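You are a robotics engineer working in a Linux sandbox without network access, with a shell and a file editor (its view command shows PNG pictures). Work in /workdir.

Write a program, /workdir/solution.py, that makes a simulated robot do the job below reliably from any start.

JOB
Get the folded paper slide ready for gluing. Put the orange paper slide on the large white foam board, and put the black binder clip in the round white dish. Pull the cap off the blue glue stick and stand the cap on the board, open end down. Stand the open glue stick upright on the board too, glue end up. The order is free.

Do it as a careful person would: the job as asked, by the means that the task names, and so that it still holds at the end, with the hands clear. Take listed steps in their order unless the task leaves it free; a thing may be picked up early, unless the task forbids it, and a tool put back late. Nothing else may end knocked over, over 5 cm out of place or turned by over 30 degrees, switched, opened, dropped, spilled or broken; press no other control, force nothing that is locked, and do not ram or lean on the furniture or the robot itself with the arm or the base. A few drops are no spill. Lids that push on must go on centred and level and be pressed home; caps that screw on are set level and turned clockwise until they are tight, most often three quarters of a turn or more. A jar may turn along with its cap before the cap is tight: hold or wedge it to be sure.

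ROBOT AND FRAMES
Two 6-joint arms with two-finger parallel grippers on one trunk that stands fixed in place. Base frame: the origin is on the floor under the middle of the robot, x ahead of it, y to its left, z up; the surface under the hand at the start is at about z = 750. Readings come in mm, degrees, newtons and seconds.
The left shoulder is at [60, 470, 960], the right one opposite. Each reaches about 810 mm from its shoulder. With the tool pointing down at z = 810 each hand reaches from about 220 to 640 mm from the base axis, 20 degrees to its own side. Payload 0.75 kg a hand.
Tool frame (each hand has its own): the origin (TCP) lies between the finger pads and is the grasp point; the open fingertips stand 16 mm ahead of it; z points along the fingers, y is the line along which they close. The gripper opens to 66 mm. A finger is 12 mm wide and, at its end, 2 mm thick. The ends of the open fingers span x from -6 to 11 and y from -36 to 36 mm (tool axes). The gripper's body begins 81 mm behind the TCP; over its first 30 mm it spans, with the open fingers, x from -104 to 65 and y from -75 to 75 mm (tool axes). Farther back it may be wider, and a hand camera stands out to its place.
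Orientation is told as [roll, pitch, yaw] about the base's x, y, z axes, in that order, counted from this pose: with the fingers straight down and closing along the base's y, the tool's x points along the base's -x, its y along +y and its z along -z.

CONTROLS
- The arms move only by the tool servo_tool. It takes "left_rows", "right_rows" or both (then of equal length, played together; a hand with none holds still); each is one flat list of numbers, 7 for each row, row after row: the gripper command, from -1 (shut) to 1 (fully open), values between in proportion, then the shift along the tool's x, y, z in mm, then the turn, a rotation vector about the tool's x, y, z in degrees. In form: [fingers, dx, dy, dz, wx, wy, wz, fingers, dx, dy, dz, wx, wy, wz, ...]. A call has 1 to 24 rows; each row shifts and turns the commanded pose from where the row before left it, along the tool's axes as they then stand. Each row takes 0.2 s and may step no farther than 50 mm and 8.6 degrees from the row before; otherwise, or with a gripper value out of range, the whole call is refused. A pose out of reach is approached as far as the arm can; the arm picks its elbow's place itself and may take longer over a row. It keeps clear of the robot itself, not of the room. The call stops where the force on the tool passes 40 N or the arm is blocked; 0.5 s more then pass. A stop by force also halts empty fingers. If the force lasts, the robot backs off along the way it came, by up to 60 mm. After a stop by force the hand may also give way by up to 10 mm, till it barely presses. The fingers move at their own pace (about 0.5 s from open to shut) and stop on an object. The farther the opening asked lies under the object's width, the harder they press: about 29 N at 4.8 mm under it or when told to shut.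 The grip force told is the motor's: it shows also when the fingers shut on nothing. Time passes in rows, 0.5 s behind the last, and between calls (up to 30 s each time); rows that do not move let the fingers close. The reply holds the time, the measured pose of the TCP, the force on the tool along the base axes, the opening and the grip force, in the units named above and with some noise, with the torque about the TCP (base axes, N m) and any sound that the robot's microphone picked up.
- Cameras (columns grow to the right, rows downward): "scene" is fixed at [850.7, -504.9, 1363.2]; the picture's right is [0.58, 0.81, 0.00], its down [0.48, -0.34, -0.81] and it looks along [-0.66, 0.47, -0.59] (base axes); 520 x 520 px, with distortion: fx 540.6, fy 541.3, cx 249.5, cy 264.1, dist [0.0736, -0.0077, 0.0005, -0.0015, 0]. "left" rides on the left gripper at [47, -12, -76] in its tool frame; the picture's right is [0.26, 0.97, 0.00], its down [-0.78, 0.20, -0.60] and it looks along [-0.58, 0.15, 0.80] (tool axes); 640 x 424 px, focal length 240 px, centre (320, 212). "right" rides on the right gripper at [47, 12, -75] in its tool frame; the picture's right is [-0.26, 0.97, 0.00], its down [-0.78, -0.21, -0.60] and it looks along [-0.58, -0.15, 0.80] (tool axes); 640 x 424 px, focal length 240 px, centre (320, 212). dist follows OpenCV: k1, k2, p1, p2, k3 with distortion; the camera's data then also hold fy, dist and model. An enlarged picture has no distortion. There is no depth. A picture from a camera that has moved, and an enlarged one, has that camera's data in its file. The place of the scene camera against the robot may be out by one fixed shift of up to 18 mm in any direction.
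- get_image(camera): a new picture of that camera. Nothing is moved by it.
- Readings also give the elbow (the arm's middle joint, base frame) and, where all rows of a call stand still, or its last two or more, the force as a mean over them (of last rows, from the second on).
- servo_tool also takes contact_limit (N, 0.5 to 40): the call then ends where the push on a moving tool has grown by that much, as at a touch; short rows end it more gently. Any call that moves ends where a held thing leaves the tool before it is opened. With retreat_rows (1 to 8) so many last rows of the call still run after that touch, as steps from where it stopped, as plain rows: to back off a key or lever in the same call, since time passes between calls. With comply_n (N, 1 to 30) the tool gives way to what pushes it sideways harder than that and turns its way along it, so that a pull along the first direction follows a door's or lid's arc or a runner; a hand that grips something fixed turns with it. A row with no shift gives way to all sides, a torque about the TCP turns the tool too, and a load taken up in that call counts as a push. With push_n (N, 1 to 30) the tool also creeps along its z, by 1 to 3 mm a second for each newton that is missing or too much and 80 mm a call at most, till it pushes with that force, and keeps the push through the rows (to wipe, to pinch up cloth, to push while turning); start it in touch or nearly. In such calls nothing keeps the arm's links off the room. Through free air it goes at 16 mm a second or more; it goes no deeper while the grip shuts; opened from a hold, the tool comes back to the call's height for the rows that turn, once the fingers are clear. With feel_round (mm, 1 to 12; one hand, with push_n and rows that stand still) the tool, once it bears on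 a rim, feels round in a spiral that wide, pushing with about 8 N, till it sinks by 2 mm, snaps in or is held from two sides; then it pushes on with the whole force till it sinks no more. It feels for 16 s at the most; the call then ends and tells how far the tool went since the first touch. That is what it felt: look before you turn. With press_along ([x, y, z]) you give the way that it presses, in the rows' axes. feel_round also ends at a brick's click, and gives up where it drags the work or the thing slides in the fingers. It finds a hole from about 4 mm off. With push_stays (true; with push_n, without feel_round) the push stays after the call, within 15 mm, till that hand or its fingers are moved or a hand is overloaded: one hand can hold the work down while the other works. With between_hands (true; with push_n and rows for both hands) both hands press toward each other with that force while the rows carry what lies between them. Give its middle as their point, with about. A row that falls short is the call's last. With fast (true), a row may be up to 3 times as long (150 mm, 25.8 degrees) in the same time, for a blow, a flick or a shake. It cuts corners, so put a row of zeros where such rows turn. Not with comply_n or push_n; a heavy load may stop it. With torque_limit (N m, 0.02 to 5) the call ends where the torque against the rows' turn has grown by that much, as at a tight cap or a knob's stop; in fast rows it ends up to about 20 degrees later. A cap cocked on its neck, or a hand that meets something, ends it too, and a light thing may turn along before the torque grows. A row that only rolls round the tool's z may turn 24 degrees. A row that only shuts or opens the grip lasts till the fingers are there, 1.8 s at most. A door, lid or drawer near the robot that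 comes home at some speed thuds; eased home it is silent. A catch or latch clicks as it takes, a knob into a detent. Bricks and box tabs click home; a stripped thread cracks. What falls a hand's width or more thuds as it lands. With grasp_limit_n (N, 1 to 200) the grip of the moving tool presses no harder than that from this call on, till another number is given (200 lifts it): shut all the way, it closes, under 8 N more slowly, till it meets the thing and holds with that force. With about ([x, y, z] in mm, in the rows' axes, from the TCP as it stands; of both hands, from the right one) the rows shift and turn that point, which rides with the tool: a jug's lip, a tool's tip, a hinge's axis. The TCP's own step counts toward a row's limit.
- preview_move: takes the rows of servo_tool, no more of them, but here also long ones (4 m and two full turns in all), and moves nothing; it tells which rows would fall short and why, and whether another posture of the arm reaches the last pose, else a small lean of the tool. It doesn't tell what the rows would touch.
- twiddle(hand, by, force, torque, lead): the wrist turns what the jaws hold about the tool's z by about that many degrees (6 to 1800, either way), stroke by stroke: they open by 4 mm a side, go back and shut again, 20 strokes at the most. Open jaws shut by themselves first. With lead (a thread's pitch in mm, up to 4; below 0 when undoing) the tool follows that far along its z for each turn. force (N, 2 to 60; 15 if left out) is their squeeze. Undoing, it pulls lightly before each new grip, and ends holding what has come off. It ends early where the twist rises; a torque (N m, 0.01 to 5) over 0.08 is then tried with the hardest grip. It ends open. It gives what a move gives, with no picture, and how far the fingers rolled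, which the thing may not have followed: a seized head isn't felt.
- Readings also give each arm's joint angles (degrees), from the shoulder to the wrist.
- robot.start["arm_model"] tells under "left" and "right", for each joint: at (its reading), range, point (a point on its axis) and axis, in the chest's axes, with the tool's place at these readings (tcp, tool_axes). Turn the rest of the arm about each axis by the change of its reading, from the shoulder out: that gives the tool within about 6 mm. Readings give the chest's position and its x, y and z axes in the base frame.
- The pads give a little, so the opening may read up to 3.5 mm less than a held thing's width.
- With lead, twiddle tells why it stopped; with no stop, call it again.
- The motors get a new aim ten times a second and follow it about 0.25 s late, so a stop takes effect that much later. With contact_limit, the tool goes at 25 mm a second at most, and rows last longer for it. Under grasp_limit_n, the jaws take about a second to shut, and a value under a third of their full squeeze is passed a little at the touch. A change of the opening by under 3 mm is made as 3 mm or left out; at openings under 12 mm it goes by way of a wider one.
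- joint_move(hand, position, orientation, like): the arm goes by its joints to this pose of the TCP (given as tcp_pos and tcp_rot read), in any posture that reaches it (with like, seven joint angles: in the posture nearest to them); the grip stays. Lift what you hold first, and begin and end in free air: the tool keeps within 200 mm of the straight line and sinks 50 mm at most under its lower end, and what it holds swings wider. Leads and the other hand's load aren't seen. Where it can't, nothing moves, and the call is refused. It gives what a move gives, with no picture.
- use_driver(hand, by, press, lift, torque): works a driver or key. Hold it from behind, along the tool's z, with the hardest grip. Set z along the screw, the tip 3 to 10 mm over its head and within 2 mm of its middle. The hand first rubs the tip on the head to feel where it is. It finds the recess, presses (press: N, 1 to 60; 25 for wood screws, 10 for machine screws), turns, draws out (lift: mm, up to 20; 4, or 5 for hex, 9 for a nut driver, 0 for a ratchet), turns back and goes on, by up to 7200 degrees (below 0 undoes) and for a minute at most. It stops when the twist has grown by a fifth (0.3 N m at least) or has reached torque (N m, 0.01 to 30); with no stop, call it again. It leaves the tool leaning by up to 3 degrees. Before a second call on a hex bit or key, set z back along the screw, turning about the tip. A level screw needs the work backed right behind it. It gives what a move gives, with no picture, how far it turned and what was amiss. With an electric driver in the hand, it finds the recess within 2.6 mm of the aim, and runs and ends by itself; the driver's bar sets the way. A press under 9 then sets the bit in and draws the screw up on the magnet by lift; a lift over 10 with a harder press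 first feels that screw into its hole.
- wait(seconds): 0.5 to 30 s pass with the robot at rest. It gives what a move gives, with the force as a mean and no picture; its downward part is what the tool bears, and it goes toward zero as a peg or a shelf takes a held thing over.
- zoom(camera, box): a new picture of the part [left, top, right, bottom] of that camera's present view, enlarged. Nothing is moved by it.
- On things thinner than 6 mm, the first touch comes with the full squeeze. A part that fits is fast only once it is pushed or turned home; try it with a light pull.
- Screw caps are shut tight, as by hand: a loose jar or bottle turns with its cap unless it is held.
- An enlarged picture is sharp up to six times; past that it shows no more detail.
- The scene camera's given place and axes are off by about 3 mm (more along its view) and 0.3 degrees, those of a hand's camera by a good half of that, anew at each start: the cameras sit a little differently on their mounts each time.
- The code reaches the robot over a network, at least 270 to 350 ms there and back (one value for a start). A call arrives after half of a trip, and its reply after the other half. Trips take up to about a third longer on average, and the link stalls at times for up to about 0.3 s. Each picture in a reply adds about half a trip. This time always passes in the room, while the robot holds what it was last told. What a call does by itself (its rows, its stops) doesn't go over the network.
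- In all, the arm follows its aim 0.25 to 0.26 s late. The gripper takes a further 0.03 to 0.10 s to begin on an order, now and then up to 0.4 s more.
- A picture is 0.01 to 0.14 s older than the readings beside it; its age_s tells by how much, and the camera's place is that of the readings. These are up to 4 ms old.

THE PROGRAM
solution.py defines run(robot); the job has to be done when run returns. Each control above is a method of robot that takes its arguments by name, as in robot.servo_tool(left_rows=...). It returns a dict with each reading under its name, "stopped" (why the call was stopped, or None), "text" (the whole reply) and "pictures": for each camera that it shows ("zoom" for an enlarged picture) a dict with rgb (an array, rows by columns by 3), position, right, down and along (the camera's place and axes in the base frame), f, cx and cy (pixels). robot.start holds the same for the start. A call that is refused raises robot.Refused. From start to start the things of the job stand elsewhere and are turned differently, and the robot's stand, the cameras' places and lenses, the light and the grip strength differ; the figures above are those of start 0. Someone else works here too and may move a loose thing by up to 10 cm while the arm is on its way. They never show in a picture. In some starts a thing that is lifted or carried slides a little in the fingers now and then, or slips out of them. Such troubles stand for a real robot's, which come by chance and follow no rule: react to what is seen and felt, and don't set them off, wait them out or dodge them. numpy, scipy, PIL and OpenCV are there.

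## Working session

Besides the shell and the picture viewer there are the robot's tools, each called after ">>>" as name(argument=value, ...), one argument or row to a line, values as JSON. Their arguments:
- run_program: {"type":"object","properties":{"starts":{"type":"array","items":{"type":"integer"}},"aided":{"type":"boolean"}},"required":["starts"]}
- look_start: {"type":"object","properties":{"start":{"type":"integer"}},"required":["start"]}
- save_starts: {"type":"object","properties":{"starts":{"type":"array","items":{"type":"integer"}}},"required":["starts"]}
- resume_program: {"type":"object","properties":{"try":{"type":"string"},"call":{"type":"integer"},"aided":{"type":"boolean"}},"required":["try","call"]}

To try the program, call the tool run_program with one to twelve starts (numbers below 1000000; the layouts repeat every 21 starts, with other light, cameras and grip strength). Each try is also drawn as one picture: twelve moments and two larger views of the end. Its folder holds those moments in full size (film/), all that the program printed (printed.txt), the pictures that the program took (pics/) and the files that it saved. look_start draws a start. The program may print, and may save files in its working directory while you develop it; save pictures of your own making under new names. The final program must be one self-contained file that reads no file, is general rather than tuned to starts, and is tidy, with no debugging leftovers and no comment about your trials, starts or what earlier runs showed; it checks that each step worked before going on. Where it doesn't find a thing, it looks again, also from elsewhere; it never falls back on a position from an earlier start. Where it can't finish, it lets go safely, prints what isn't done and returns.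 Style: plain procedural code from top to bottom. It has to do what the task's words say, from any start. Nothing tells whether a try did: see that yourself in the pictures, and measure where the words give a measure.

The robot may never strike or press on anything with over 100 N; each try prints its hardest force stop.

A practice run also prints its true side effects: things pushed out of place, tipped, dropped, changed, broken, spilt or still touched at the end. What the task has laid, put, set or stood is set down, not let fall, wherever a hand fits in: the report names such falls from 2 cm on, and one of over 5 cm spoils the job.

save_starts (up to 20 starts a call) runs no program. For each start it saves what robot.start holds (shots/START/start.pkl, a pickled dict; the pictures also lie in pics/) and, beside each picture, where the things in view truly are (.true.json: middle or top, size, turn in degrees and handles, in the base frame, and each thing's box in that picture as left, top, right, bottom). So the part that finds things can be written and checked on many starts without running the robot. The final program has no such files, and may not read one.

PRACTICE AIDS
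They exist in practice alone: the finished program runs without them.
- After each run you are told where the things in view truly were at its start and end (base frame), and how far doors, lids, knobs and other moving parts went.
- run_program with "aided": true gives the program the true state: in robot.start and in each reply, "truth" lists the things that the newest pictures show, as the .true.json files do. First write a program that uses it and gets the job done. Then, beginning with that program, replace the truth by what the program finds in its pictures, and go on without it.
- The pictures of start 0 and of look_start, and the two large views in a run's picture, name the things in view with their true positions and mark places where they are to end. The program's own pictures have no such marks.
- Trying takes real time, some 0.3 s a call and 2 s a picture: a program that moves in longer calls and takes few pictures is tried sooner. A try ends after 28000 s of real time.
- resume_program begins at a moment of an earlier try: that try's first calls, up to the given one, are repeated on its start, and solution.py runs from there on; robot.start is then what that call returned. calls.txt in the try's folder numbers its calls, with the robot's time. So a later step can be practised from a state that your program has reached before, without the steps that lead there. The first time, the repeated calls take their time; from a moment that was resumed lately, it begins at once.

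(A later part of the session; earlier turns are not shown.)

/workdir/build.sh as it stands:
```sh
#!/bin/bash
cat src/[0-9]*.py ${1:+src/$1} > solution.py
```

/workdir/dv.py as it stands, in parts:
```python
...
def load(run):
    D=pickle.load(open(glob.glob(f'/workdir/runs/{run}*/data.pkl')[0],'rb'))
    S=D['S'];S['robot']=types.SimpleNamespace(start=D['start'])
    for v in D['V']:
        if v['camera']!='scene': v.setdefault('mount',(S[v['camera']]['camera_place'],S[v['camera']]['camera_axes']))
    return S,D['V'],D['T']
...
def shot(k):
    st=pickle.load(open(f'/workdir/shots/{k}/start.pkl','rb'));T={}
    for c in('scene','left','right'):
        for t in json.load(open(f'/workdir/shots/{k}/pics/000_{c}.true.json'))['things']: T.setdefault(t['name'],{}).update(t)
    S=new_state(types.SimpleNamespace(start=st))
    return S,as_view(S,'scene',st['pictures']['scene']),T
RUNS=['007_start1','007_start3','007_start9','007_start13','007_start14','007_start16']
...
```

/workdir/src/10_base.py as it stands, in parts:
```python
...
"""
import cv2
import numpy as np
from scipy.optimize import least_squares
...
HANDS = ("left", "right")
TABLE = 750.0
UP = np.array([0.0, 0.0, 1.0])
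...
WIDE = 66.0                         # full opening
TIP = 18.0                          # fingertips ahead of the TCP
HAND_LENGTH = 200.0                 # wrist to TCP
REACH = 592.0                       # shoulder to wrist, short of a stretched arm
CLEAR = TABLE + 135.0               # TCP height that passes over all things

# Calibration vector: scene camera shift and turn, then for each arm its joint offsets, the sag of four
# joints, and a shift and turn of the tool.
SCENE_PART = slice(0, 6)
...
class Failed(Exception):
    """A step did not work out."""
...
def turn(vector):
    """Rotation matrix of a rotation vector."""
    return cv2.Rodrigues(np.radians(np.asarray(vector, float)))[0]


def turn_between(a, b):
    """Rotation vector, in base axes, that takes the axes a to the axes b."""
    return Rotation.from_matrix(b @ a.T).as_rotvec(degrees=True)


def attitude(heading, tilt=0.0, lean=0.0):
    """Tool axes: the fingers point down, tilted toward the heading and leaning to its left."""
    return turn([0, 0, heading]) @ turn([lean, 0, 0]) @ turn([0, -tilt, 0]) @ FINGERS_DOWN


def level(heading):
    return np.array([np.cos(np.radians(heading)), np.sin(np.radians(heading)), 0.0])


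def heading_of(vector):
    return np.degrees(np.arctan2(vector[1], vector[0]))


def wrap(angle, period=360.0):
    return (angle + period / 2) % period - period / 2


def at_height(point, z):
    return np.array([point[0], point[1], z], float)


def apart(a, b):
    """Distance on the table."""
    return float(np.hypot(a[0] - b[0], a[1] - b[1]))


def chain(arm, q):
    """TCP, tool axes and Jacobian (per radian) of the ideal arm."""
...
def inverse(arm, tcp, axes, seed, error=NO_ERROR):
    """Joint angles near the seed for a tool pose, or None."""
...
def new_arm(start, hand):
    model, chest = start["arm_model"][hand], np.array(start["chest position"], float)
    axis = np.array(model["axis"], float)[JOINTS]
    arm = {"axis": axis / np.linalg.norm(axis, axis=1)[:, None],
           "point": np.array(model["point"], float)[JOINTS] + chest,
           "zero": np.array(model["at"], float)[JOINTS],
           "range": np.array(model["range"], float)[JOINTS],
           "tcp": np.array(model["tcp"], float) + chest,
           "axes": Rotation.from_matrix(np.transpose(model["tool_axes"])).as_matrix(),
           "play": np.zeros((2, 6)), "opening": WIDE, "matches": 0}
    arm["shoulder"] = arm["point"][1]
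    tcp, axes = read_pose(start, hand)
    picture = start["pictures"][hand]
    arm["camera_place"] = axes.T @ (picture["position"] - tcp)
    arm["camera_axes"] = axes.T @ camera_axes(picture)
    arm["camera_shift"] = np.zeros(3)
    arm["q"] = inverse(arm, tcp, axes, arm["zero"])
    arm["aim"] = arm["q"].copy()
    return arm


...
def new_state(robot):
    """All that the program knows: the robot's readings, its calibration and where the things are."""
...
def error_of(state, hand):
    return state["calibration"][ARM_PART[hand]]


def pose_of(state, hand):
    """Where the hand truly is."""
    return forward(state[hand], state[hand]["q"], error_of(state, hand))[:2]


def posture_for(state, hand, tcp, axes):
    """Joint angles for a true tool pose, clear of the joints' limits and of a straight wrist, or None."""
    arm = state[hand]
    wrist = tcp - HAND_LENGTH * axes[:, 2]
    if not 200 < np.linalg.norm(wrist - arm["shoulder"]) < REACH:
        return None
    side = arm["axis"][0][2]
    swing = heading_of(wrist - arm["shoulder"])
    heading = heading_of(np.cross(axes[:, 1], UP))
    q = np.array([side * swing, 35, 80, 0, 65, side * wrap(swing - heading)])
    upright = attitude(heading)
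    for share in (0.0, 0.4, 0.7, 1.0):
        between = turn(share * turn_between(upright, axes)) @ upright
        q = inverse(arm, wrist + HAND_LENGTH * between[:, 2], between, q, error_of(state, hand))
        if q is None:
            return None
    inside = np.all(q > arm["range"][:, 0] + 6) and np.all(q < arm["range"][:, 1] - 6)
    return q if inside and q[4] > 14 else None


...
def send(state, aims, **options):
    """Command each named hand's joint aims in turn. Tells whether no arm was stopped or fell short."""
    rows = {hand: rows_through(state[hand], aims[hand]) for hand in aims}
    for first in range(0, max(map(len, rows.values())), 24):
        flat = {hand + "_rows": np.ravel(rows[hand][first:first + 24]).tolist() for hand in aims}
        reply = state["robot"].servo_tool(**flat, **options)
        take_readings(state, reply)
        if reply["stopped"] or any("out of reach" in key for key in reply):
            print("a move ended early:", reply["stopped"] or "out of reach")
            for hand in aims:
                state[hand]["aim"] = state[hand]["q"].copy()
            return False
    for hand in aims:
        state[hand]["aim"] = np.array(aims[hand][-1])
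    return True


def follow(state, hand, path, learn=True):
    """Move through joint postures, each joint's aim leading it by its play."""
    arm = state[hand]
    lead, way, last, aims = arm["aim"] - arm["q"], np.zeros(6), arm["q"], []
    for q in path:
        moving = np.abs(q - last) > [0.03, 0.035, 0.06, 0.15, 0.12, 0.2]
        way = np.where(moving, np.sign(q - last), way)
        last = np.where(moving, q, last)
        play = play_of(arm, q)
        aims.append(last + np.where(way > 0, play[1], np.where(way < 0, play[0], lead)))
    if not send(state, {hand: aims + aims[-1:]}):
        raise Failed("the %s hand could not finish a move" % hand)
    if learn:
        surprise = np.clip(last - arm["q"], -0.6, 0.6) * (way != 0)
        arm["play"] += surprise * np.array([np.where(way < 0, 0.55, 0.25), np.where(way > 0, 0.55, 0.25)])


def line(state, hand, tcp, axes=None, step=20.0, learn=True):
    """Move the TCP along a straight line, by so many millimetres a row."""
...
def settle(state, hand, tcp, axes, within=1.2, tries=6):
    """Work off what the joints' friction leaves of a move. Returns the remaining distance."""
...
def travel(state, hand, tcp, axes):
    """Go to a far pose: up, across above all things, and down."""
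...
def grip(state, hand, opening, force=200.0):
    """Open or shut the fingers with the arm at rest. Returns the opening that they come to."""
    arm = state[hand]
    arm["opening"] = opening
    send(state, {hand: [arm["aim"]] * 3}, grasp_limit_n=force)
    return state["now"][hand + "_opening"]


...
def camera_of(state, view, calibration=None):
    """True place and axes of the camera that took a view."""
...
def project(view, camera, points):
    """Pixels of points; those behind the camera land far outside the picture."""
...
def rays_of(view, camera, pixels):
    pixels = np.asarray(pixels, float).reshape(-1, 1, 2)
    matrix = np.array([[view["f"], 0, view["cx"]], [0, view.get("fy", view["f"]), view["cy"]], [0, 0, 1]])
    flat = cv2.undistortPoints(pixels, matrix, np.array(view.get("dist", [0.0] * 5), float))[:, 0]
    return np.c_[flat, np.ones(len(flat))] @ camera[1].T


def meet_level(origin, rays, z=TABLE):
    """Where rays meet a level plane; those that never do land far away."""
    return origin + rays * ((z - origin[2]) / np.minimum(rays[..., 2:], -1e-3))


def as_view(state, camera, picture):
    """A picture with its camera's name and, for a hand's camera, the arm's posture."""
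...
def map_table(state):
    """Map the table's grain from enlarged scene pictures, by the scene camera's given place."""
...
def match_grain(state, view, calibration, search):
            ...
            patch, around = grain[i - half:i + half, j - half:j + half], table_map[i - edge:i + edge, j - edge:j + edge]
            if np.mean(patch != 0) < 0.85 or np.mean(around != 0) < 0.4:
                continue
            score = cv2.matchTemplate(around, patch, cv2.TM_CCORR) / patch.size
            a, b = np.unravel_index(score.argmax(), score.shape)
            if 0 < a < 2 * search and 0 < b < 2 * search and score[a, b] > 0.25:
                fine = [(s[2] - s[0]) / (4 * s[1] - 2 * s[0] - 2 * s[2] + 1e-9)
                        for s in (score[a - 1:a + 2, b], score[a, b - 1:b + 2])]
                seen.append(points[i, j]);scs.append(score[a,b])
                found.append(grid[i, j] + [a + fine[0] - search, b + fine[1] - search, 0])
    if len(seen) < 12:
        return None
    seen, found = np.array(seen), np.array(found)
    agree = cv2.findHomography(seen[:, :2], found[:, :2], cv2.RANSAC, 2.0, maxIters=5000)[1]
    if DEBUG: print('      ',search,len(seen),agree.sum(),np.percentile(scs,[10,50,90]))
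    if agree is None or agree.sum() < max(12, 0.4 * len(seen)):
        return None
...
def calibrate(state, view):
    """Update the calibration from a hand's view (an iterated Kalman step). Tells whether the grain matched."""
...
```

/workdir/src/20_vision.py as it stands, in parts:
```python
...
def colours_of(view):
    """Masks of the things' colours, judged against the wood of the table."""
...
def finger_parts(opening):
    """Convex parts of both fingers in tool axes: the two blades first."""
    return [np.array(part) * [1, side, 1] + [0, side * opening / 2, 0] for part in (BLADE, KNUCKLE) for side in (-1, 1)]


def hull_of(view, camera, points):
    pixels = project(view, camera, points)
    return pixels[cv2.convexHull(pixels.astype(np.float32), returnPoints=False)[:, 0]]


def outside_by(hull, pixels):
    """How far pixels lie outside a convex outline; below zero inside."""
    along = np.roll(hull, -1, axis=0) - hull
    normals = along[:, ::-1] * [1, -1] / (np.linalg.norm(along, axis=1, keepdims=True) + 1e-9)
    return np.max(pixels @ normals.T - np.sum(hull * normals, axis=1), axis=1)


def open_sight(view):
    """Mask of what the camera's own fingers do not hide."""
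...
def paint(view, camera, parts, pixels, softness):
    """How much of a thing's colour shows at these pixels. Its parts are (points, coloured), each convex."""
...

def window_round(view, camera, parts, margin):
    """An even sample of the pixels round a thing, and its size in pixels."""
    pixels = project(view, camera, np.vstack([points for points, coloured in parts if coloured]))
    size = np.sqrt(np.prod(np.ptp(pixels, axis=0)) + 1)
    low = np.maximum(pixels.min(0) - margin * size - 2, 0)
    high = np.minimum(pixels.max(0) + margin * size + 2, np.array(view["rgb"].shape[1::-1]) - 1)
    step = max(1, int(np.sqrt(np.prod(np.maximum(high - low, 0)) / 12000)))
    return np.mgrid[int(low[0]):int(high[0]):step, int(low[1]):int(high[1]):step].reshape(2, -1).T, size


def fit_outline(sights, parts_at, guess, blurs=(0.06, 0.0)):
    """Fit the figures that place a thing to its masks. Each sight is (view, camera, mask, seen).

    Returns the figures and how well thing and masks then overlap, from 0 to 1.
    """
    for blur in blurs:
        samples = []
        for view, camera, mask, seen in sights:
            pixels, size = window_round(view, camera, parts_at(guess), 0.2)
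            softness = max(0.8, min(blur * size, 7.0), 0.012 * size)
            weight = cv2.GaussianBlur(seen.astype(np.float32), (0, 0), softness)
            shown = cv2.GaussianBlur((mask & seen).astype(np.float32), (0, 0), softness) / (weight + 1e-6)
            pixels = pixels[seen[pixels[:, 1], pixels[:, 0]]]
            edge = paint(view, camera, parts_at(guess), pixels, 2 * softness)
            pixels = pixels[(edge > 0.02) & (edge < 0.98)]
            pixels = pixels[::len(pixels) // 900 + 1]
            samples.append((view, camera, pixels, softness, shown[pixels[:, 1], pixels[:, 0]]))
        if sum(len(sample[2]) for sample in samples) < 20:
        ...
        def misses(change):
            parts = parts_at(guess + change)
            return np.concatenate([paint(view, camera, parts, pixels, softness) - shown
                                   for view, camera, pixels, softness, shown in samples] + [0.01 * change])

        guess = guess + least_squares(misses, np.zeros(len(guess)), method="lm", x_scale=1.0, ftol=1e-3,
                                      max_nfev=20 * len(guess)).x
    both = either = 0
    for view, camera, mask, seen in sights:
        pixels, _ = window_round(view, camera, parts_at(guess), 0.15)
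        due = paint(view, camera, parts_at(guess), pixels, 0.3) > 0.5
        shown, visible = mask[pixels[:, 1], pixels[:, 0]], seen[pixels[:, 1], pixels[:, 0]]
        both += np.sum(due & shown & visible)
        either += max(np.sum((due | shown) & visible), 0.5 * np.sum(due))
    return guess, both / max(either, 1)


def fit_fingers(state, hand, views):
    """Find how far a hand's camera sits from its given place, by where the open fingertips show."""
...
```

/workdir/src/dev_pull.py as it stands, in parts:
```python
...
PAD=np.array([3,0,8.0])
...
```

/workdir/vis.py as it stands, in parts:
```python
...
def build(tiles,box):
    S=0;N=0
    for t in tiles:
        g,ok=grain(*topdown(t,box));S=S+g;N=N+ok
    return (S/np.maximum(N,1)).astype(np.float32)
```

View /tmp/a.png

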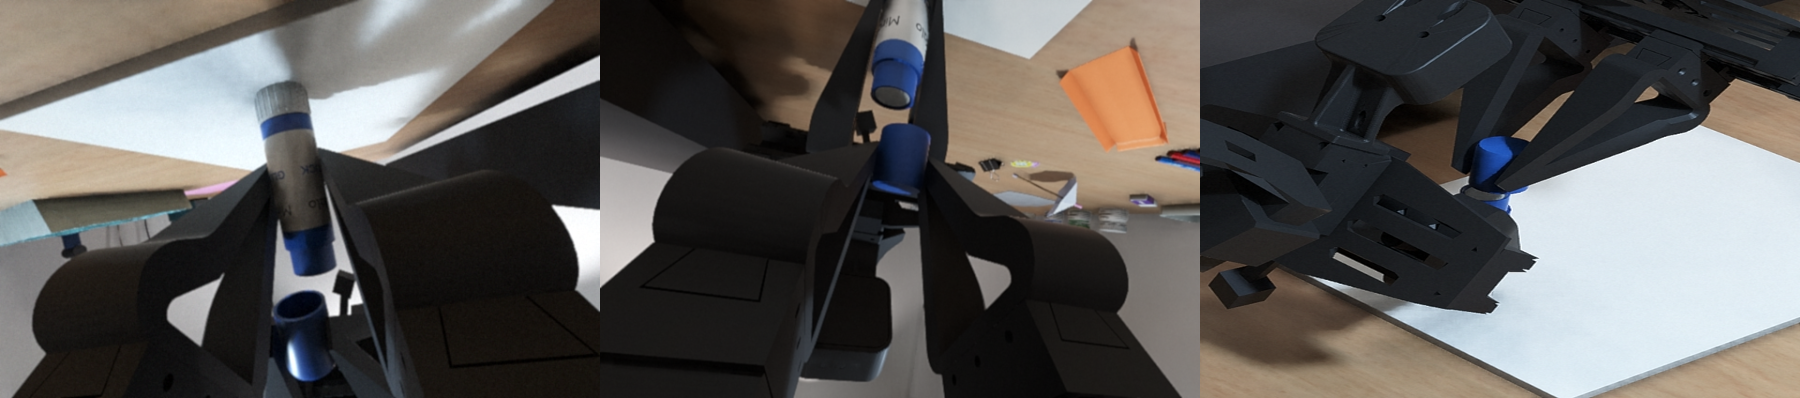

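```bash
cd /workdir
cat > src/25_things.py <<'E'


# ---------------------------------------------------------------- the things

def drum(radius, low, high, top_radius=None):
    ring = np.array([level(angle) for angle in range(0, 360, 15)])
    return np.vstack([ring * radius + low * UP, ring * (top_radius or radius) + high * UP])


def mirrored(corners):
    return np.array([(x, side * y, z) for x, y, z in corners for side in (-1, 1)], float)


# Each thing's colour and its convex parts as (corners, coloured), from the middle of its foot. The main part is first.
TUBE = [(drum(10, 0, 12), False), (drum(10, 12, 17), True), (drum(10, 17, 53), False)]
SHAPES = {
    "board": ("white", [(mirrored([(x, 120, z) for x in (-85, 85) for z in (0, 5)]), True)]),
    "dish": ("pale", [(drum(42, 0, 46, 44.5), True)]),
    "slide": ("orange", [(mirrored([(-63, 14, 0), (-64.5, 19.5, 8.5), (36, 14, 16), (34.5, 19, 24.5)]), True),
                         (mirrored([(36, 14, 16), (46, 14, 0), (58, 14, 0), (57, 14, 16)]), True)]),
    "clip": ("black", [(mirrored([(-9.5, 16, 0), (-9.5, 16, 2), (9.5, 16, 0), (7.5, 16, 13.5)]), True)]),
    "shut stick": ("blue", [(drum(10.2, 53, 83, 10.5), True)] + TUBE),
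    "open stick": ("blue", [(drum(10, 53, 60), True), (drum(8.2, 60, 70), True), (drum(6.5, 69.9, 70), False)] + TUBE),
    "cap": ("blue", [(drum(10.5, 0, 23), True)]),
}
CLIP_WIRES = mirrored([(9, 7, 0), (20, 8, 0), (28, 5, 0), (12, 7, 14), (22, 6, 24)])
ROUND = ("shut stick", "open stick", "cap")
STANDING, LYING = np.eye(3), turn([0, 90, 0])
WORK_BOX = (200, 700, -470, 420)


def placed(name, point, axes):
    return [(corners @ axes.T + point, coloured) for corners, coloured in SHAPES[name][1]]


def corners_of(name, point, axes):
    parts = [corners for corners, _ in SHAPES[name][1]] + ([CLIP_WIRES] if name == "clip" else [])
    return np.vstack(parts) @ axes.T + point


def stands(place):
    return place[1][2, 2] > 0.9


def on_board(state, points, margin=0.0):
    board = state["places"].get("board")
    return board is not None and bool(np.all(np.abs((points - board[0]) @ board[1])[..., :2] < [85 - margin, 120 - margin]))


def in_dish(state, point):
    return "dish" in state["places"] and apart(point, state["places"]["dish"][0]) < 36


def ground_at(state, name, point):
    """Height of what a thing rests on at this place."""
    if name != "board" and on_board(state, point):
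        return TABLE + 5
    return TABLE + 4 if name == "clip" and in_dish(state, point) else TABLE


def sight_of(state, view, name):
    """What a view shows of a thing's colour, and where it can tell."""
    colours, colour = colours_of(view), SHAPES[name][0]
    seen = open_sight(view)
    if name == "board":
        seen = seen & (colours["white"] | ~(colours["pale"] | colours["black"]))
    mask = colours[colour] & seen
    if name == "clip":
        mask = cv2.morphologyEx(mask.astype(np.uint8), cv2.MORPH_CLOSE, np.ones((5, 5), np.uint8)) > 0
    return view, camera_of(state, view), mask, seen


def fit_resting(state, sights, name, point, yaw, rest, blurs=(0.06, 0.0)):
    """Fit a resting thing whose main part is near a point. Returns its place (point, axes) and the overlap."""
    ground, middle = ground_at(state, name, point), SHAPES[name][1][0][0].mean(0)
    ground -= corners_of(name, np.zeros(3), rest)[:, 2].min()

    def place(figures):
        axes = turn([0, 0, figures[2]]) @ rest if len(figures) > 2 else rest
        return at_height(figures[:2] - (axes @ middle)[:2], ground), axes

    figures = np.array(point[:2] if yaw is None else [point[0], point[1], yaw], float)
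    figures, overlap = fit_outline(sights, lambda guess: placed(name, *place(guess)), figures, blurs)
    return place(figures), overlap


def blob_place(view, camera, body, middle, area):
    """The place on the table where a body would show as this blob, or None. A flat view tells the range by size."""
    ray, centre = rays_of(view, camera, middle)[0], body.mean(0)

    def area_at(point):
        return cv2.contourArea(hull_of(view, camera, body - centre + point).astype(np.float32))

    point = meet_level(camera[0], ray, TABLE + centre[2])
    if ray[2] > -0.25 * np.linalg.norm(ray):
        point = camera[0] + 300 * ray * np.sqrt(area_at(camera[0] + 300 * ray) / area)
    inside = WORK_BOX[0] < point[0] < WORK_BOX[1] and WORK_BOX[2] < point[1] < WORK_BOX[3]
    if inside and abs(point[2] - TABLE - centre[2]) < 25 and 0.3 < area / (area_at(point) + 1) < 2.5:
        return at_height(point, TABLE)
    return None


def spot(state, view, name, near=None, within=140.0):
    """Fits of a thing in a view, anywhere on the table or near a point, as (place, overlap); the best first."""
    sight = view, camera, mask, _ = sight_of(state, view, name)
    solid = cv2.morphologyEx(mask.astype(np.uint8), cv2.MORPH_OPEN, np.ones((3, 3), np.uint8))
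    _, _, stats, middles = cv2.connectedComponentsWithStats(solid)
    fits = []
    for rest in (STANDING, LYING) if name in ROUND else (STANDING,):
        body = SHAPES[name][1][0][0] @ rest.T
        body = body - corners_of(name, np.zeros(3), rest)[:, 2].min() * UP
        yaws = [None] if rest is STANDING and name in ROUND + ("dish",) else range(0, 360, 20)
        for area, middle in zip(stats[1:, cv2.CC_STAT_AREA], middles[1:]):
            point = blob_place(view, camera, body, middle, area) if area > 25 else None
            if point is not None and (near is None or apart(point, near) < within):
                best = sorted(yaws, key=lambda yaw: -fit_resting(state, [sight], name, point, yaw, rest, ())[1])
                fits.append(max((fit_resting(state, [sight], name, point, yaw, rest) for yaw in best[:4]),
                                key=lambda fit: fit[1]))
    return sorted(fits, key=lambda fit: -fit[1])


def fit_held(state, hand):
    """Measure how the held thing sits in the fingers. Returns its place in tool axes and the overlap."""
    name, (point, axes) = state[hand]["held"]
    view, _, mask, seen = sight_of(state, snap(state, hand), name)

    def place(figures):
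        twist = turn([0, figures[3], 0])
        return PAD + figures[:3] + twist @ (point - PAD), twist @ axes

    figures, overlap = fit_outline([(view, view["mount"], mask, seen)], lambda guess: placed(name, *place(guess)),
                                   np.zeros(4), stay=0.15)
    return place(figures), overlap
E
python3 - <<'E'
s=open('/workdir/src/20_vision.py').read()
s=s.replace("blurs=(0.06, 0.0)):","blurs=(0.06, 0.0), stay=0.01):").replace("[0.01 * change]","[stay * change]")
s=s.replace('''    Returns the figures and how well''','''    The figures stay near the guess with the given weight. Returns them and how well''')
s=s.replace('''        pixels, _ = window_round(view, camera, parts_at(guess), 0.15)
        due = paint(view, camera, parts_at(guess), pixels, 0.3) > 0.5
        shown, visible = mask[pixels[:, 1], pixels[:, 0]], seen[pixels[:, 1], pixels[:, 0]]
''','''        pixels, inside, _ = window_round(view, camera, parts_at(guess), 0.15, 3000)
        due = paint(view, camera, parts_at(guess), pixels, 0.3) > 0.5
        columns, rows = (pixels * inside[:, None]).T
        shown, visible = mask[rows, columns], seen[rows, columns] & inside
''')
s=s.replace('''            pixels, size = window_round(view, camera, parts_at(guess), 0.2)
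''','''            pixels, inside, size = window_round(view, camera, parts_at(guess), 0.2, 12000)
            pixels = pixels[inside]
''')
a=s.index('def window_round');b=s.index('def fit_outline')
s=s[:a]+'''def window_round(view, camera, parts, margin, count):
    """An even sample of the pixels round a thing, which of them are in the picture, and the thing's size in pixels."""
    limit = np.array(view["rgb"].shape[1::-1])
    pixels = np.clip(project(view, camera, np.vstack([points for points, coloured in parts if coloured])), -limit, 2 * limit)
    size = np.sqrt(np.prod(np.ptp(pixels, axis=0)) + 1)
    low, high = np.int32(pixels.min(0) - margin * size - 2), np.int32(pixels.max(0) + margin * size + 2)
    step = max(1, int(np.sqrt(np.prod(high - low) / count)))
    pixels = np.mgrid[low[0]:high[0]:step, low[1]:high[1]:step].reshape(2, -1).T
    return pixels, np.all((pixels >= 0) & (pixels < limit), axis=1), size


'''+s[b:]
open('/workdir/src/20_vision.py','w').write(s)
s=open('/workdir/src/10_base.py').read()
s=s.replace('''HAND_LENGTH = 200.0 ''','''PAD = np.array([3.0, 0.0, 8.0])     # middle of the finger pads in tool axes
HAND_LENGTH = 200.0 ''')
s=s.replace('''"opening": WIDE, "matches": 0}''','''"opening": WIDE, "matches": 0, "held": None, "aim_known": True}''')
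s=s.replace('''                state[hand]["aim"] = state[hand]["q"].copy()
''','''                state[hand].update(aim=state[hand]["q"].copy(), aim_known=False)
''')
s=s.replace('''    if learn:
        surprise''','''    if learn and not arm["aim_known"]:
        arm.update(aim=arm["aim"] + arm["q"] - last, aim_known=True)
    elif learn:
        surprise''')
s=s.replace('''def attitude(''','''def swing(a, b):
    """The least turn that takes the direction a to the direction b."""
    axis = np.cross(a, b)
    return turn(axis / (np.linalg.norm(axis) + 1e-12) * np.degrees(np.arctan2(np.linalg.norm(axis), np.dot(a, b))))


def attitude(''')
s=s.replace("    swing = heading_of(wrist","    bearing = heading_of(wrist").replace("[side * swing, 35, 80, 0, 65, side * wrap(swing - heading)]","[side * bearing, 35, 80, 0, 65, side * wrap(bearing - heading)]")
s=s.replace(";scs=[]","").replace(";scs.append(score[a,b])","")
s='\n'.join(l for l in s.split('\n') if 'DEBUG' not in l)
open('/workdir/src/10_base.py','w').write(s)
E
cat > src/30_handling.py <<'E'


# ---------------------------------------------------------------- room to move

def between(a, b, count):
    return np.linspace(np.array(a, float), np.array(b, float), count)


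def hand_cloud(opening):
    """Points on the outside of a hand, in tool axes."""
    blades = finger_parts(opening)[:2]
    edges = [between(blade[a], blade[b], 12) for blade in blades for a, b in ((0, 3), (0, 4), (1, 2), (1, 5))]
    rail = [between((x, -75, z), (x, 75, z), 9) for x in (-30, 30) for z in (-81, -110)]
    cameras = [between((-104, y, z), (65, y, z), 10) for y in (-32, 0, 32) for z in (-81, -110)]
    return np.vstack(edges + rail + cameras + finger_parts(opening)[2:])


def room_round(state, points, skip=()):
    """How far these points keep from the robot's plinth and from the known things, but for those to skip."""
    room = np.maximum(points[:, 0] - PLINTH[0], points[:, 2] - PLINTH[1]).min()
    for name, place in state["places"].items():
        if name != "board" and name not in skip:
            corners = corners_of(name, *place)
            outline = corners[cv2.convexHull(np.float32(corners[:, :2]), returnPoints=False)[:, 0], :2]
            room = min(room, np.maximum(outside_by(outline, points[:, :2]), points[:, 2] - corners[:, 2].max()).min())
    return room


def hand_fits(state, hand, tcp, axes, opening, skip, room=4.0):
    """Whether a hand reaches a pose, has room there and can draw back from it."""
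    cloud = hand_cloud(opening) @ axes.T + tcp
    if cloud[cloud @ axes[:, 2] < tcp @ axes[:, 2] - 40, 2].min() < TABLE + 10:
        return False
    if any(np.linalg.norm(tcp - (HAND_LENGTH + back) * axes[:, 2] - state[hand]["shoulder"]) > REACH for back in (0, 60)):
        return False
    if any(room_round(state, cloud - back * axes[:, 2], skip) < room for back in (0, 30, 60, 100)):
        return False
    far = tcp - LOOK_BACK * axes[:, 2]
    return all(posture_for(state, hand, point, axes) is not None for point in (tcp, far, at_height(far, max(far[2], CLEAR))))


def park(state, hand):
    point = np.array([280.0, np.sign(state[hand]["shoulder"][1]) * 440, 1000])
    if np.linalg.norm(pose_of(state, hand)[0] - point) > 20:
        travel(state, hand, point, attitude(-point[1] / 44))


def other(hand):
    return HANDS[hand == "left"]


# ---------------------------------------------------------------- finding

def look_at(state, point, height=150.0):
    """A view of a place from above it, with the nearer hand; None where no hand gets there."""
    for tilt in (0, 15, 30):
        for hand in sorted(HANDS, key=lambda hand: apart(state[hand]["shoulder"], point)):
            heading = heading_of(point - state[hand]["shoulder"])
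            axes = attitude(heading, tilt)
            tcp = at_height(point, TABLE + height) - level(heading) * (15 + height * np.tan(np.radians(tilt + 5)))
            if tcp[0] > PLINTH[0] and posture_for(state, hand, tcp, axes) is not None:
                park(state, other(hand))
                travel(state, hand, tcp, axes)
                if state[hand]["opening"] < WIDE:
                    grip(state, hand, WIDE)
                return look(state, hand)
    return None


def best_fit(state, view, names, near=None, within=140.0):
    """The best fit among the named things, as (name, place, overlap)."""
    fits = [(name, *fit) for name in names for fit in spot(state, view, name, near, within)]
    return max(fits, key=lambda fit: fit[2], default=(None, None, 0.0))


def middle_of(name, place):
    return place[0] + place[1] @ SHAPES[name][1][0][0].mean(0)


def confirm(state, names, point):
    """Look at a place from close by. Notes and returns the name of the thing that is there, or None."""
    for _ in range(3):
        view = look_at(state, point, 240.0 if "board" in names else 150.0)
        name, place, overlap = (None, None, 0.0) if view is None else best_fit(state, view, names, point)
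        note(names, point, name, place, overlap)
        if overlap < 0.55:
            return None
        seen_from, point = point, middle_of(name, place)
        if apart(point, seen_from) < 35:
            break
    if overlap < (0.85 if name == "dish" else 0.68):
        return None
    state["places"][name] = place
    return name


def hints(state, names):
    """Places where a thing may be, each view being taken only when those before it gave nothing."""
    for hand in HANDS:
        park(state, hand)
    for point in [None] + [np.array([x, y, TABLE]) for y in (0, 220, -220, -400) for x in (340, 540)]:
        view = snap(state, "scene") if point is None else look_at(state, point, 260.0)
        fits = [(name, *fit) for name in names for fit in spot(state, view, name)] if view is not None else []
        for name, place, overlap in sorted(fits, key=lambda fit: -fit[2])[:3]:
            if overlap > 0.5:
                yield middle_of(name, place)


def find(state, *names):
    """Find a thing, in one of its forms, where it was last seen or else anywhere. Returns the form's name."""
    last = [middle_of(name, state["places"].pop(name)) for name in names if name in state["places"]]
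    for point in itertools.chain(last[:1], hints(state, names)):
        name = confirm(state, names, point)
        if name is not None:
            return name
    raise Failed("the %s is not to be found" % names[0])


# ---------------------------------------------------------------- taking and setting down

def grips_on(state, name):
    """Ways to take a thing where it is, as (cost, TCP, tool axes)."""
    point, axes = state["places"][name]
    if name == "slide":
        yaw = heading_of(axes[:, 0])
        ways = [(abs(along - 6) + tilt / 2 + abs(lean - 30) / 2, (along, side * 16.3, 13.6 + 0.16 * along), 15.5,
                 attitude(yaw + flip, tilt, -side * lean * (-1 if flip else 1)))
                for along in (6, -8, 20, -22) for side in (-1, 1) for flip in (0, 180) for tilt in (0, 15, 30)
                for lean in (30, 15)]
    elif name == "clip":
        yaw = heading_of(axes[:, 0])
        ways = [(abs(tilt) / 3 + abs(skew) + abs(lean) * 2, (2, 0, 5), 14, attitude(yaw + flip + skew, tilt, lean))
                for flip in (0, 180) for tilt in (0, 10, 20, 30, 40, -15) for skew in (0, -10, 10, -20, 20)
                for lean in (0, -8, 8)]
    elif stands((point, axes)):
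        ways = [((45 - tilt) / 2, (0, 0, GRIP_HEIGHT[name]), PAD[2], attitude(heading, tilt))
                for heading in range(-180, 180, 15) for tilt in (45, 30, 15, 0)]
    else:
        ways = [(abs(tilt + 35), (0, 0, min(GRIP_HEIGHT[name], 48)), PAD[2], attitude(heading_of(axes[:, 2]) + flip, tilt))
                for flip in (0, 180) for tilt in (-35, -28, 0, 20)]
    grips = []
    for cost, hold, depth, tool in ways:
        tcp = point + axes @ hold - tool @ [PAD[0], 0, depth]
        tips = np.vstack([blade[:2] for blade in finger_parts(WIDTH[name])[:2]]) @ tool.T + tcp
        grips.append((cost, tcp + max(0.0, ground_at(state, name, point) + 1.5 - tips[:, 2].min()) * UP, tool))
    return grips


def in_tool(place, tcp, axes):
    return axes.T @ (place[0] - tcp), axes.T @ place[1]


def release_pose(state, name, held, axes, goal):
    """The tool pose nearest to these axes that rests a held thing on the goal."""
    if name in ROUND:
        axes = swing(axes @ held[1][:, 2], UP) @ axes
    elif name == "clip" and in_dish(state, goal):
        axes = swing(axes[:, 2], -UP) @ axes
    corners = corners_of(name, axes @ held[0], axes @ held[1])
    middle = axes @ held[0] if name in ROUND else (corners.min(0) + corners.max(0)) / 2
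    return at_height(goal - middle, ground_at(state, name, goal) - corners[:, 2].min()), axes


def carry_path(state, hand, name, held, start, end, q):
    """Joint postures that carry a thing from one tool pose to above another, low but clear of all; or None."""
    cloud = np.vstack([hand_cloud(WIDTH[name]), corners_of(name, *held)])
    spin = turn_between(start[1], end[1])
    count = int(max(apart(start[0], end[0]) / 12, np.linalg.norm(spin) / 4)) + 1
    poses, heights = [], []
    for share in np.arange(count + 1) / count:
        tcp, axes = start[0] + share * (end[0] - start[0]), turn(share * spin) @ start[1]
        points = cloud @ axes.T + at_height(tcp, 0)
        z = TABLE + 5 + CARRY_HEIGHT[name] - points[:, 2].min()
        while room_round(state, points + z * UP, [name]) < min(10, 3 + apart(tcp, start[0]), 3 + apart(tcp, end[0])):
            z += 4
        poses.append((tcp, axes))
        heights.append(z)
    heights = np.maximum(heights, [start[0][2]] + [0] * count)
    heights = [max(z - 8 * max(0, abs(i - k) - 1) for k, z in enumerate(heights)) for i in range(count + 1)]
    rise = [(at_height(start[0], z), start[1]) for z in np.arange(start[0][2] + 4, heights[0], 6)]
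    path, arm = [], state[hand]
    for tcp, axes in rise + [(at_height(tcp, z), axes) for (tcp, axes), z in zip(poses, heights)]:
        q = inverse(arm, tcp, axes, q, error_of(state, hand))
        if q is None or q[4] < 8 or np.any(q < arm["range"][:, 0] + 3) or np.any(q > arm["range"][:, 1] - 3):
            return None
        path.append(q)
    return path


def good_end(state, hand, name, held, tcp, axes, goal):
    """Whether a thing that is let go at this tool pose has room, and lies on the board wholly or not at all."""
    corners = corners_of(name, tcp + axes @ held[0], axes @ held[1])
    skip = [name, "dish"] if name == "clip" and in_dish(state, goal) else [name]
    return (room_round(state, corners, skip) > 18 and on_board(state, corners, 12) == on_board(state, goal, -40)
            and hand_fits(state, hand, tcp, axes, OPENING[name], skip))


def plan_move(state, name, goals, hands=HANDS):
    """The easiest way to take a thing and set it down on one of the goals: (hand, grip, goal, tool axes), or None."""
    ways = []
    for hand in hands:
        shoulder = state[hand]["shoulder"]
        for cost, tcp, axes in grips_on(state, name):
            twist = abs(wrap(heading_of(np.cross(axes[:, 1], UP)) + np.sign(shoulder[1]) * 60))
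            ways.append((cost + twist / 8 + max(apart(tcp, shoulder), apart(goals[0], shoulder)) / 10, hand, tcp, axes))
    tried = 0
    for _, hand, tcp, axes in sorted(ways, key=lambda way: way[0]):
        if not hand_fits(state, hand, tcp, axes, OPENING[name], [name]):
            continue
        held = in_tool(state["places"][name], tcp, axes)
        for goal, spin in itertools.product(goals, sorted(range(-180, 180, 20), key=abs)):
            end = release_pose(state, name, held, turn([0, 0, spin]) @ axes, goal)
            if good_end(state, hand, name, held, *end, goal) and carry_path(
                    state, hand, name, held, (tcp, axes), end, posture_for(state, hand, tcp, axes)):
                return hand, (tcp, axes), goal, end[1]
        tried += 1
        if tried > 40:
            break
    return None


def take(state, hand, name, tcp, axes, force=200.0):
    """Close in on a thing, measuring its place on the way, and grip it."""
    for back in (LOOK_BACK, 45.0, 0.0):
        if back == LOOK_BACK:
            travel(state, hand, tcp - back * axes[:, 2], axes)
            grip(state, hand, WIDE)
        else:
            line(state, hand, tcp - back * axes[:, 2], axes, step=12)
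        settle(state, hand, tcp - back * axes[:, 2], axes, within=1.0 if back == 0 else 2.5)
        if back == 0:
            break
        before = state["places"][name]
        _, place, overlap = best_fit(state, look(state, hand), [name], middle_of(name, before))
        note(hand, back, name, place, overlap)
        if overlap < 0.6:
            raise Failed("the %s is no longer where it was" % name)
        state["places"][name] = place
        moved = middle_of(name, place) - middle_of(name, before)
        if np.linalg.norm(moved) > 15 or stands(place) != stands(before):
            raise Failed("the %s has been moved" % name)
        tcp, axes = regrip(state, name, before, tcp, axes)
        if back < LOOK_BACK:
            grip(state, hand, OPENING[name])
    opening = grip(state, hand, 0, force)
    note("gripped", opening, pose_of(state, hand)[0] - tcp)
    if abs(opening - WIDTH[name]) > 4.5:
        raise Failed("the fingers did not close on the %s" % name)
    held = in_tool(state["places"][name], tcp if name in ROUND else pose_of(state, hand)[0], axes)
    state[hand]["held"] = name, held


def regrip(state, name, before, tcp, axes):
    """A tool pose that was meant for a thing's earlier place, moved along to its present one."""
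    place = state["places"][name]
    axis = 0 if stands(place) else 2
    spin = turn([0, 0, wrap(heading_of(place[1][:, axis]) - heading_of(before[1][:, axis]), 180)])
    return middle_of(name, place) + spin @ (tcp - middle_of(name, before)), spin @ axes


def check_hold(state, hand):
    """Make sure that the thing is still in the fingers, and note how it sits there."""
    name, held = state[hand]["held"]
    if abs(state["now"][hand + "_opening"] - WIDTH[name]) > 4.5:
        raise Failed("the %s has slipped out" % name)
    if name != "clip":
        place, overlap = fit_held(state, hand)
        note("held", name, place[0] - held[0], turn_between(held[1], place[1]), overlap)
        if overlap > 0.7 and name in ROUND:
            state[hand]["held"] = name, (place[0] * [1, 0, 1], place[1])
        elif overlap < 0.4 and name == "slide":
            raise Failed("the slide has slipped out")


def open_and_leave(state, hand):
    """Open the fingers, note where the thing is left, and draw the hand back."""
    arm = state[hand]
    tcp, axes = pose_of(state, hand)
    if arm["held"] is not None:
        name, (point, turned) = arm["held"]
        state["places"][name], arm["held"] = (tcp + axes @ point, axes @ turned), None
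        grip(state, hand, OPENING[name])
    elif arm["opening"] == 0:
        grip(state, hand, state["now"][hand + "_opening"] + 12)
    if tcp[2] < CLEAR - 10:
        line(state, hand, tcp - 25 * axes[:, 2] + 3 * UP, axes, step=6, learn=False)
        line(state, hand, tcp - LOOK_BACK * axes[:, 2], axes)


def set_down(state, hand, goal, axes):
    """Carry the held thing to the goal, with the tool near these axes, rest it there and let go."""
    name, held = state[hand]["held"]
    end = release_pose(state, name, held, axes, goal)
    path = carry_path(state, hand, name, held, pose_of(state, hand), end, state[hand]["q"])
    if path is None:
        raise Failed("there is no way to carry the %s" % name)
    follow(state, hand, path[:4])
    check_hold(state, hand)
    follow(state, hand, path[3:])
    check_hold(state, hand)
    tcp, axes = release_pose(state, name, state[hand]["held"][1], end[1], goal)
    above = at_height(tcp, pose_of(state, hand)[0][2])
    settle(state, hand, above, axes, within=2.0)
    line(state, hand, tcp + 8 * UP, axes, step=8)
    if name in ROUND:
        check_hold(state, hand)
        tcp, axes = release_pose(state, name, state[hand]["held"][1], axes, goal)
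        settle(state, hand, tcp + 6 * UP, axes, within=2.0)
    line(state, hand, tcp + (4 if name == "clip" and in_dish(state, goal) else -1.5) * UP, axes, step=3, learn=False)
    note("down", pose_of(state, hand)[0] - tcp)
    open_and_leave(state, hand)


def move(state, name, goals, hands=HANDS):
    """Set a thing down on one of the goals or, where no hand can, on a free place that both hands reach."""
    middle = sorted((np.array([x, y, TABLE]) for x in (340, 390, 440) for y in (-80, -40, 0, 40)),
                    key=lambda point: apart(point, (390, -20)))
    middle = [point for point in middle if apart(point, state["places"][name][0]) > 30]
    plan = plan_move(state, name, goals, hands) or plan_move(state, name, middle)
    if plan is None:
        raise Failed("no hand can get at the %s" % name)
    hand, (tcp, axes), goal, end_axes = plan
    note("plan", name, hand, tcp, axes[:, 2], goal, end_axes[:, 2])
    park(state, other(hand))
    take(state, hand, name, tcp, axes)
    set_down(state, hand, goal, end_axes)
E
cat > src/40_job.py <<'E'


# ---------------------------------------------------------------- the job

def board_spots(state, *spots):
    """Points on the board, given by x and y from its middle, y running to the left along its length."""
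    point, axes = state["places"]["board"]
    axes = turn([0, 0, wrap(heading_of(axes[:, 0]), 180)])
    return [point + axes @ [x, y, 0] for x, y in spots]


def pull_poses(state, point):
    """Tool poses at which the right hand holds the tube of a stick that stands here and the left its cap, or None."""
    for heading in (90, 75, 60, 105, 45):
        poses = {}
        for hand, axes, height in (("right", attitude(heading, 57), 33), ("left", attitude(-90, 45), GRIP_HEIGHT["shut stick"])):
            tcp = at_height(point, ground_at(state, "shut stick", point) + height) - axes @ PAD
            if hand_fits(state, hand, tcp, axes, OPENING["shut stick"], ["shut stick"]):
                poses[hand] = tcp, axes
        if len(poses) == 2:
            return poses
    return None


def pull_apart(state):
    """Load the hands against each other, up and down, until the cap comes off. Tells whether it did."""
    rest = {hand: state[hand]["aim"].copy() for hand in HANDS}
    per_newton = {hand: np.degrees(side * chain(state[hand], state[hand]["q"])[2][2] / 1000 / STIFFNESS)
                  for hand, side in zip(HANDS, (1, -1))}

    def spread():
        return pose_of(state, "left")[0][2] - pose_of(state, "right")[0][2]

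    before = spread()
    for force in range(6, 46, 3):
        if not send(state, {hand: [rest[hand] + force * per_newton[hand]] * 2 for hand in HANDS}):
            break
        note(force, spread() - before, *[state["now"][hand + "_contact_force"] for hand in HANDS])
        if spread() - before > 9:
            break
    off = spread() - before > 9
    send(state, {hand: [rest[hand]] * 3 for hand in (("right",) if off else HANDS)})
    return off


def uncap(state, poses):
    """Hold the stick down with the right hand, pull the cap off with the left and stand it on the board."""
    park(state, "left")
    before = state["places"]["shut stick"]
    take(state, "right", "shut stick", *poses["right"])
    take(state, "left", "shut stick", *regrip(state, "shut stick", before, *poses["left"]))
    if not pull_apart(state):
        raise Failed("the cap did not come off")
    _, (point, axes) = state["left"]["held"]
    state["left"]["held"] = "cap", (point + 60 * axes[:, 2], axes)
    state["right"]["held"] = "open stick", state["right"]["held"][1]
    state["places"]["open stick"] = state["places"].pop("shut stick")
    tcp, axes = pose_of(state, "left")
    line(state, "left", tcp + 15 * UP, axes, step=8)
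    check_hold(state, "left")
    open_and_leave(state, "right")
    held = state["left"]["held"][1]
    for goal in board_spots(state, *CAP_SPOTS):
        if good_end(state, "left", "cap", held, *release_pose(state, "cap", held, axes, goal), goal):
            return set_down(state, "left", goal, axes)
    raise Failed("there is no room for the cap")


def stands_on_board(state, name):
    place = state["places"][name]
    return place[1][2, 2] > 0.9 and on_board(state, corners_of(name, *place), 3)


def see_to_stick(state):
    """One step toward the open stick standing on the board. Tells whether it already does."""
    name = find(state, "shut stick", "open stick")
    place = state["places"][name]
    if name == "open stick":
        if stands_on_board(state, name):
            return True
        move(state, name, board_spots(state, *STICK_SPOTS))
    elif stands_on_board(state, name) and pull_poses(state, place[0]):
        uncap(state, pull_poses(state, place[0]))
    else:
        goals = [goal for goal in board_spots(state, *STICK_SPOTS) if pull_poses(state, goal)]
        move(state, name, goals)
    return False


def see_to_cap(state):
    find(state, "cap")
    if stands_on_board(state, "cap"):
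        return True
    move(state, "cap", board_spots(state, *CAP_SPOTS))
    return False


def see_to_slide(state):
    find(state, "slide")
    if stands_on_board(state, "slide"):
        return True
    move(state, "slide", board_spots(state, *SLIDE_SPOTS))
    return False


def see_to_clip(state):
    find(state, "dish")
    find(state, "clip")
    if in_dish(state, state["places"]["clip"][0]):
        return True
    move(state, "clip", [state["places"]["dish"][0]])
    return False


def get_ready(state):
    """Calibrate both arms and take a first look at where the things are."""
    start = state["robot"].start["pictures"]
    map_table(state)
    for hand in HANDS:
        views = [as_view(state, hand, start[hand])]
        park(state, hand)
        views.append(snap(state, hand))
        fit_fingers(state, hand, views)
        for view in views:
            calibrate(state, view)
    views = [as_view(state, "scene", start["scene"]), snap(state, "scene")]
    for name in ("board", "dish", "shut stick", "slide", "clip"):
        _, place, overlap = max((best_fit(state, view, [name]) for view in views), key=lambda fit: fit[2])
        if overlap > 0.6:
            state["places"][name] = place


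def let_go(state):
    """Rest whatever the hands hold, open them and draw them back."""
    for hand in HANDS:
        if state[hand]["held"] is not None:
            name, held = state[hand]["held"]
            tcp, axes = pose_of(state, hand)
            corners = corners_of(name, tcp + axes @ held[0], axes @ held[1])
            drop = corners[:, 2].min() - ground_at(state, name, corners.mean(0))
            if drop > 3 and abs(state["now"][hand + "_opening"] - WIDTH[name]) < 4.5:
                line(state, hand, tcp - drop * UP, axes, step=6, learn=False)
        open_and_leave(state, hand)


def run(robot):
    state = new_state(robot)
    STATE.append(state)
    get_ready(state)
    find(state, "board")
    for step in (see_to_stick, see_to_cap, see_to_slide, see_to_clip):
        for _ in range(5):
            try:
                if step(state):
                    break
            except Failed as trouble:
                print(trouble)
                let_go(state)
        else:
            print("not done:", step.__name__)
    for hand in HANDS:
        park(state, hand)
E
cat > src/dev_wrap.py <<'E'


import pickle,traceback
STATE=[];VIEWS=[];LOG=[]
def note(*a):
    def f(x):
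        if isinstance(x,tuple) and len(x)==2 and isinstance(x[0],np.ndarray): return '%s y%.0f up%.1f'%(np.round(x[0],1),heading_of(x[1][:,0] if x[1][2,2]>.5 else x[1][:,2]),x[1][2,2])
        if isinstance(x,np.ndarray): return str(np.round(x,1 if abs(x).max()>1 else 2))
        return '%.2f'%x if isinstance(x,float) else str(x)
    LOG.append('%.0f v%d '%(STATE[0]['now']['clock'],len(VIEWS)-1)+' '.join(f(x) for x in a))
_print=print
def print(*a):
    note('PRINT',*a);_print(*a)
_snap=snap
def snap(state,camera):
    v=_snap(state,camera);VIEWS.append(v);v['cal']=state['calibration'];v['places']=dict(state['places']);v['held']=state[camera]['held'] if camera!='scene' else None;return v
_look=look
def look(state,hand):
    v=_look(state,hand);v['cal']=state['calibration']
    if not v['matched']: note('unmatched')
    return v
_run=run
def run(robot):
    np.set_printoptions(suppress=True,linewidth=200)
    try: _run(robot)
    finally:
        open('log.txt','w').write('\n'.join(LOG)+'\n')
        pickle.dump(dict(V=[{k:x for k,x in v.items() if k!='colours'} for v in VIEWS],T={},start=dict(robot.start),S={k:v for k,v in STATE[0].items() if k!='robot'}),open('data.pkl','wb'))
E
python3 - <<'E'
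s=open('/workdir/src/10_base.py').read()
s=s.replace("import cv2\n","import itertools\n\nimport cv2\n")
s=s.replace('''
# Calibration vector''','''LOOK_BACK = 110.0                   # from how far back along the fingers a thing is first measured
PLINTH = (195.0, 850.0)             # front and top of the robot's own plinth
STIFFNESS = np.array([200, 230, 350, 90, 100, 30.0])    # of the joints, in N m a radian

# For each thing: its width between the fingers, their opening before and after, and how high it is carried.
WIDTH = {"shut stick": 19.5, "open stick": 19, "cap": 19.5, "slide": 0, "clip": 31}
OPENING = {"shut stick": 44, "open stick": 44, "cap": 40, "slide": 16, "clip": 44}
CARRY_HEIGHT = {"shut stick": 10, "open stick": 10, "cap": 10, "slide": 25, "clip": 20}
GRIP_HEIGHT = {"shut stick": 75, "open stick": 42, "cap": 15}
# Where the things may go on the board, the best place first.
STICK_SPOTS = [(x, y) for y in (-80, -95, -55) for x in (0, -35, 35)]
CAP_SPOTS = [(x, y) for y in (-30, -5, -60, -90, 30) for x in (0, 45, -45)]
SLIDE_SPOTS = [(0, 58), (0, 70), (0, 40), (0, 0), (0, -55)]

# Calibration vector''',1)
open('/workdir/src/10_base.py','w').write(s)
E
./build.sh dev_wrap.py; cat > /tmp/t.py <<'E'
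exec(open('dv.py').read())
note=lambda *a:None
# plinth edge from scene views
for k in (0,6,12,14,19):
    S,v,T=shot(k)
    S['places']={}
    for n in ("board", "dish", "shut stick", "slide", "clip"): S['places'][n]=best_fit(S,v,[n])[1]
    S['places']['dish']=(at_height(T['ramekin']['centre'],750),np.eye(3))
    t=time.time();goals=[g for g in board_spots(S,*STICK_SPOTS) if pull_poses(S,g)];print(k,len(goals),end=' ')
    for n,g in (('shut stick',goals),('slide',board_spots(S,*SLIDE_SPOTS)),('clip',[S['places']['dish'][0]])):
        p=plan_move(S,n,g)
        if p is None: print(n,'NONE');continue
        print(n,p[0],p[1][1][:,2],round(heading_of(np.cross(p[1][1][:,1],UP))),round(heading_of(np.cross(p[3][:,1],UP))),'%.1fs'%(time.time()-t),end=' | ')
        S['places'][n]=(p[2],S['places'][n][1])
    print()
E
python3 /tmp/t.py
```

```text
0 9 shut stick left [ 0.18 -0.68 -0.71] -75 -75 0.2s | slide left [-0.2  -0.46 -0.87] -23 -23 0.3s | clip right [ 0.  0. -1.] -16 -16 0.3s | 
6 9 shut stick left [ 0.18 -0.68 -0.71] -75 -75 0.3s | slide left [-0.2  -0.46 -0.87] -23 -23 0.4s | clip NONE

12 9 shut stick right [ 0.18  0.68 -0.71] 75 95 0.3s | slide left [ 0.06 -0.55 -0.84] -22 -22 0.3s | clip right [ 0.  0. -1.] -2 -2 0.4s | 
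14 9 shut stick left [ 0.18 -0.68 -0.71] -75 -75 0.2s | slide left [-0.21 -0.45 -0.87] -25 -25 0.3s | clip right [ 0.5   0.01 -0.87] 1 1 0.7s | 
19 9 shut stick right [ 0.18  0.68 -0.71] 75 95 0.3s | slide left [ 0.06 -0.54 -0.84] -22 -22 0.3s | clip right [ 0.17 -0.03 -0.98] -10 -10 0.4s | 
```

```bash
cd /workdir && cat > /tmp/t.py <<'E'
exec(open('dv.py').read())
X=np.arange(140,230,2.);Z=np.arange(760,900,2.);tot=np.zeros((len(X),len(Z)))
for run in RUNS:
    S,V,T=load(run);v=[v for v in V if v['tag']=='scene1'][0];cam=camera_of(S,v)
    g=np.log(cv2.cvtColor(v['rgb'],cv2.COLOR_RGB2GRAY).astype(np.float32)+10);m=np.hypot(cv2.Sobel(g,-1,1,0),cv2.Sobel(g,-1,0,1))
    P=np.stack(np.meshgrid(X,Z,np.arange(-300,300,10.),indexing='ij'),-1)[...,[0,2,1]]
    px=project(v,cam,P).astype(np.float32).reshape(-1,60,2)
    r=np.median(cv2.remap(m,px[...,0],px[...,1],cv2.INTER_LINEAR),axis=1).reshape(tot.shape);tot+=np.sqrt(r/r.max())
for i in np.argsort(-tot.ravel())[:6]: print(X[i//len(Z)],Z[i%len(Z)],tot.ravel()[i])
E
python3 /tmp/t.py
```

```text
176.0 832.0 3.9969468116760254
184.0 816.0 3.9299275279045105
184.0 814.0 3.91118948161602
174.0 834.0 3.887563243508339
176.0 830.0 3.8779561817646027
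178.0 826.0 3.821312129497528
```

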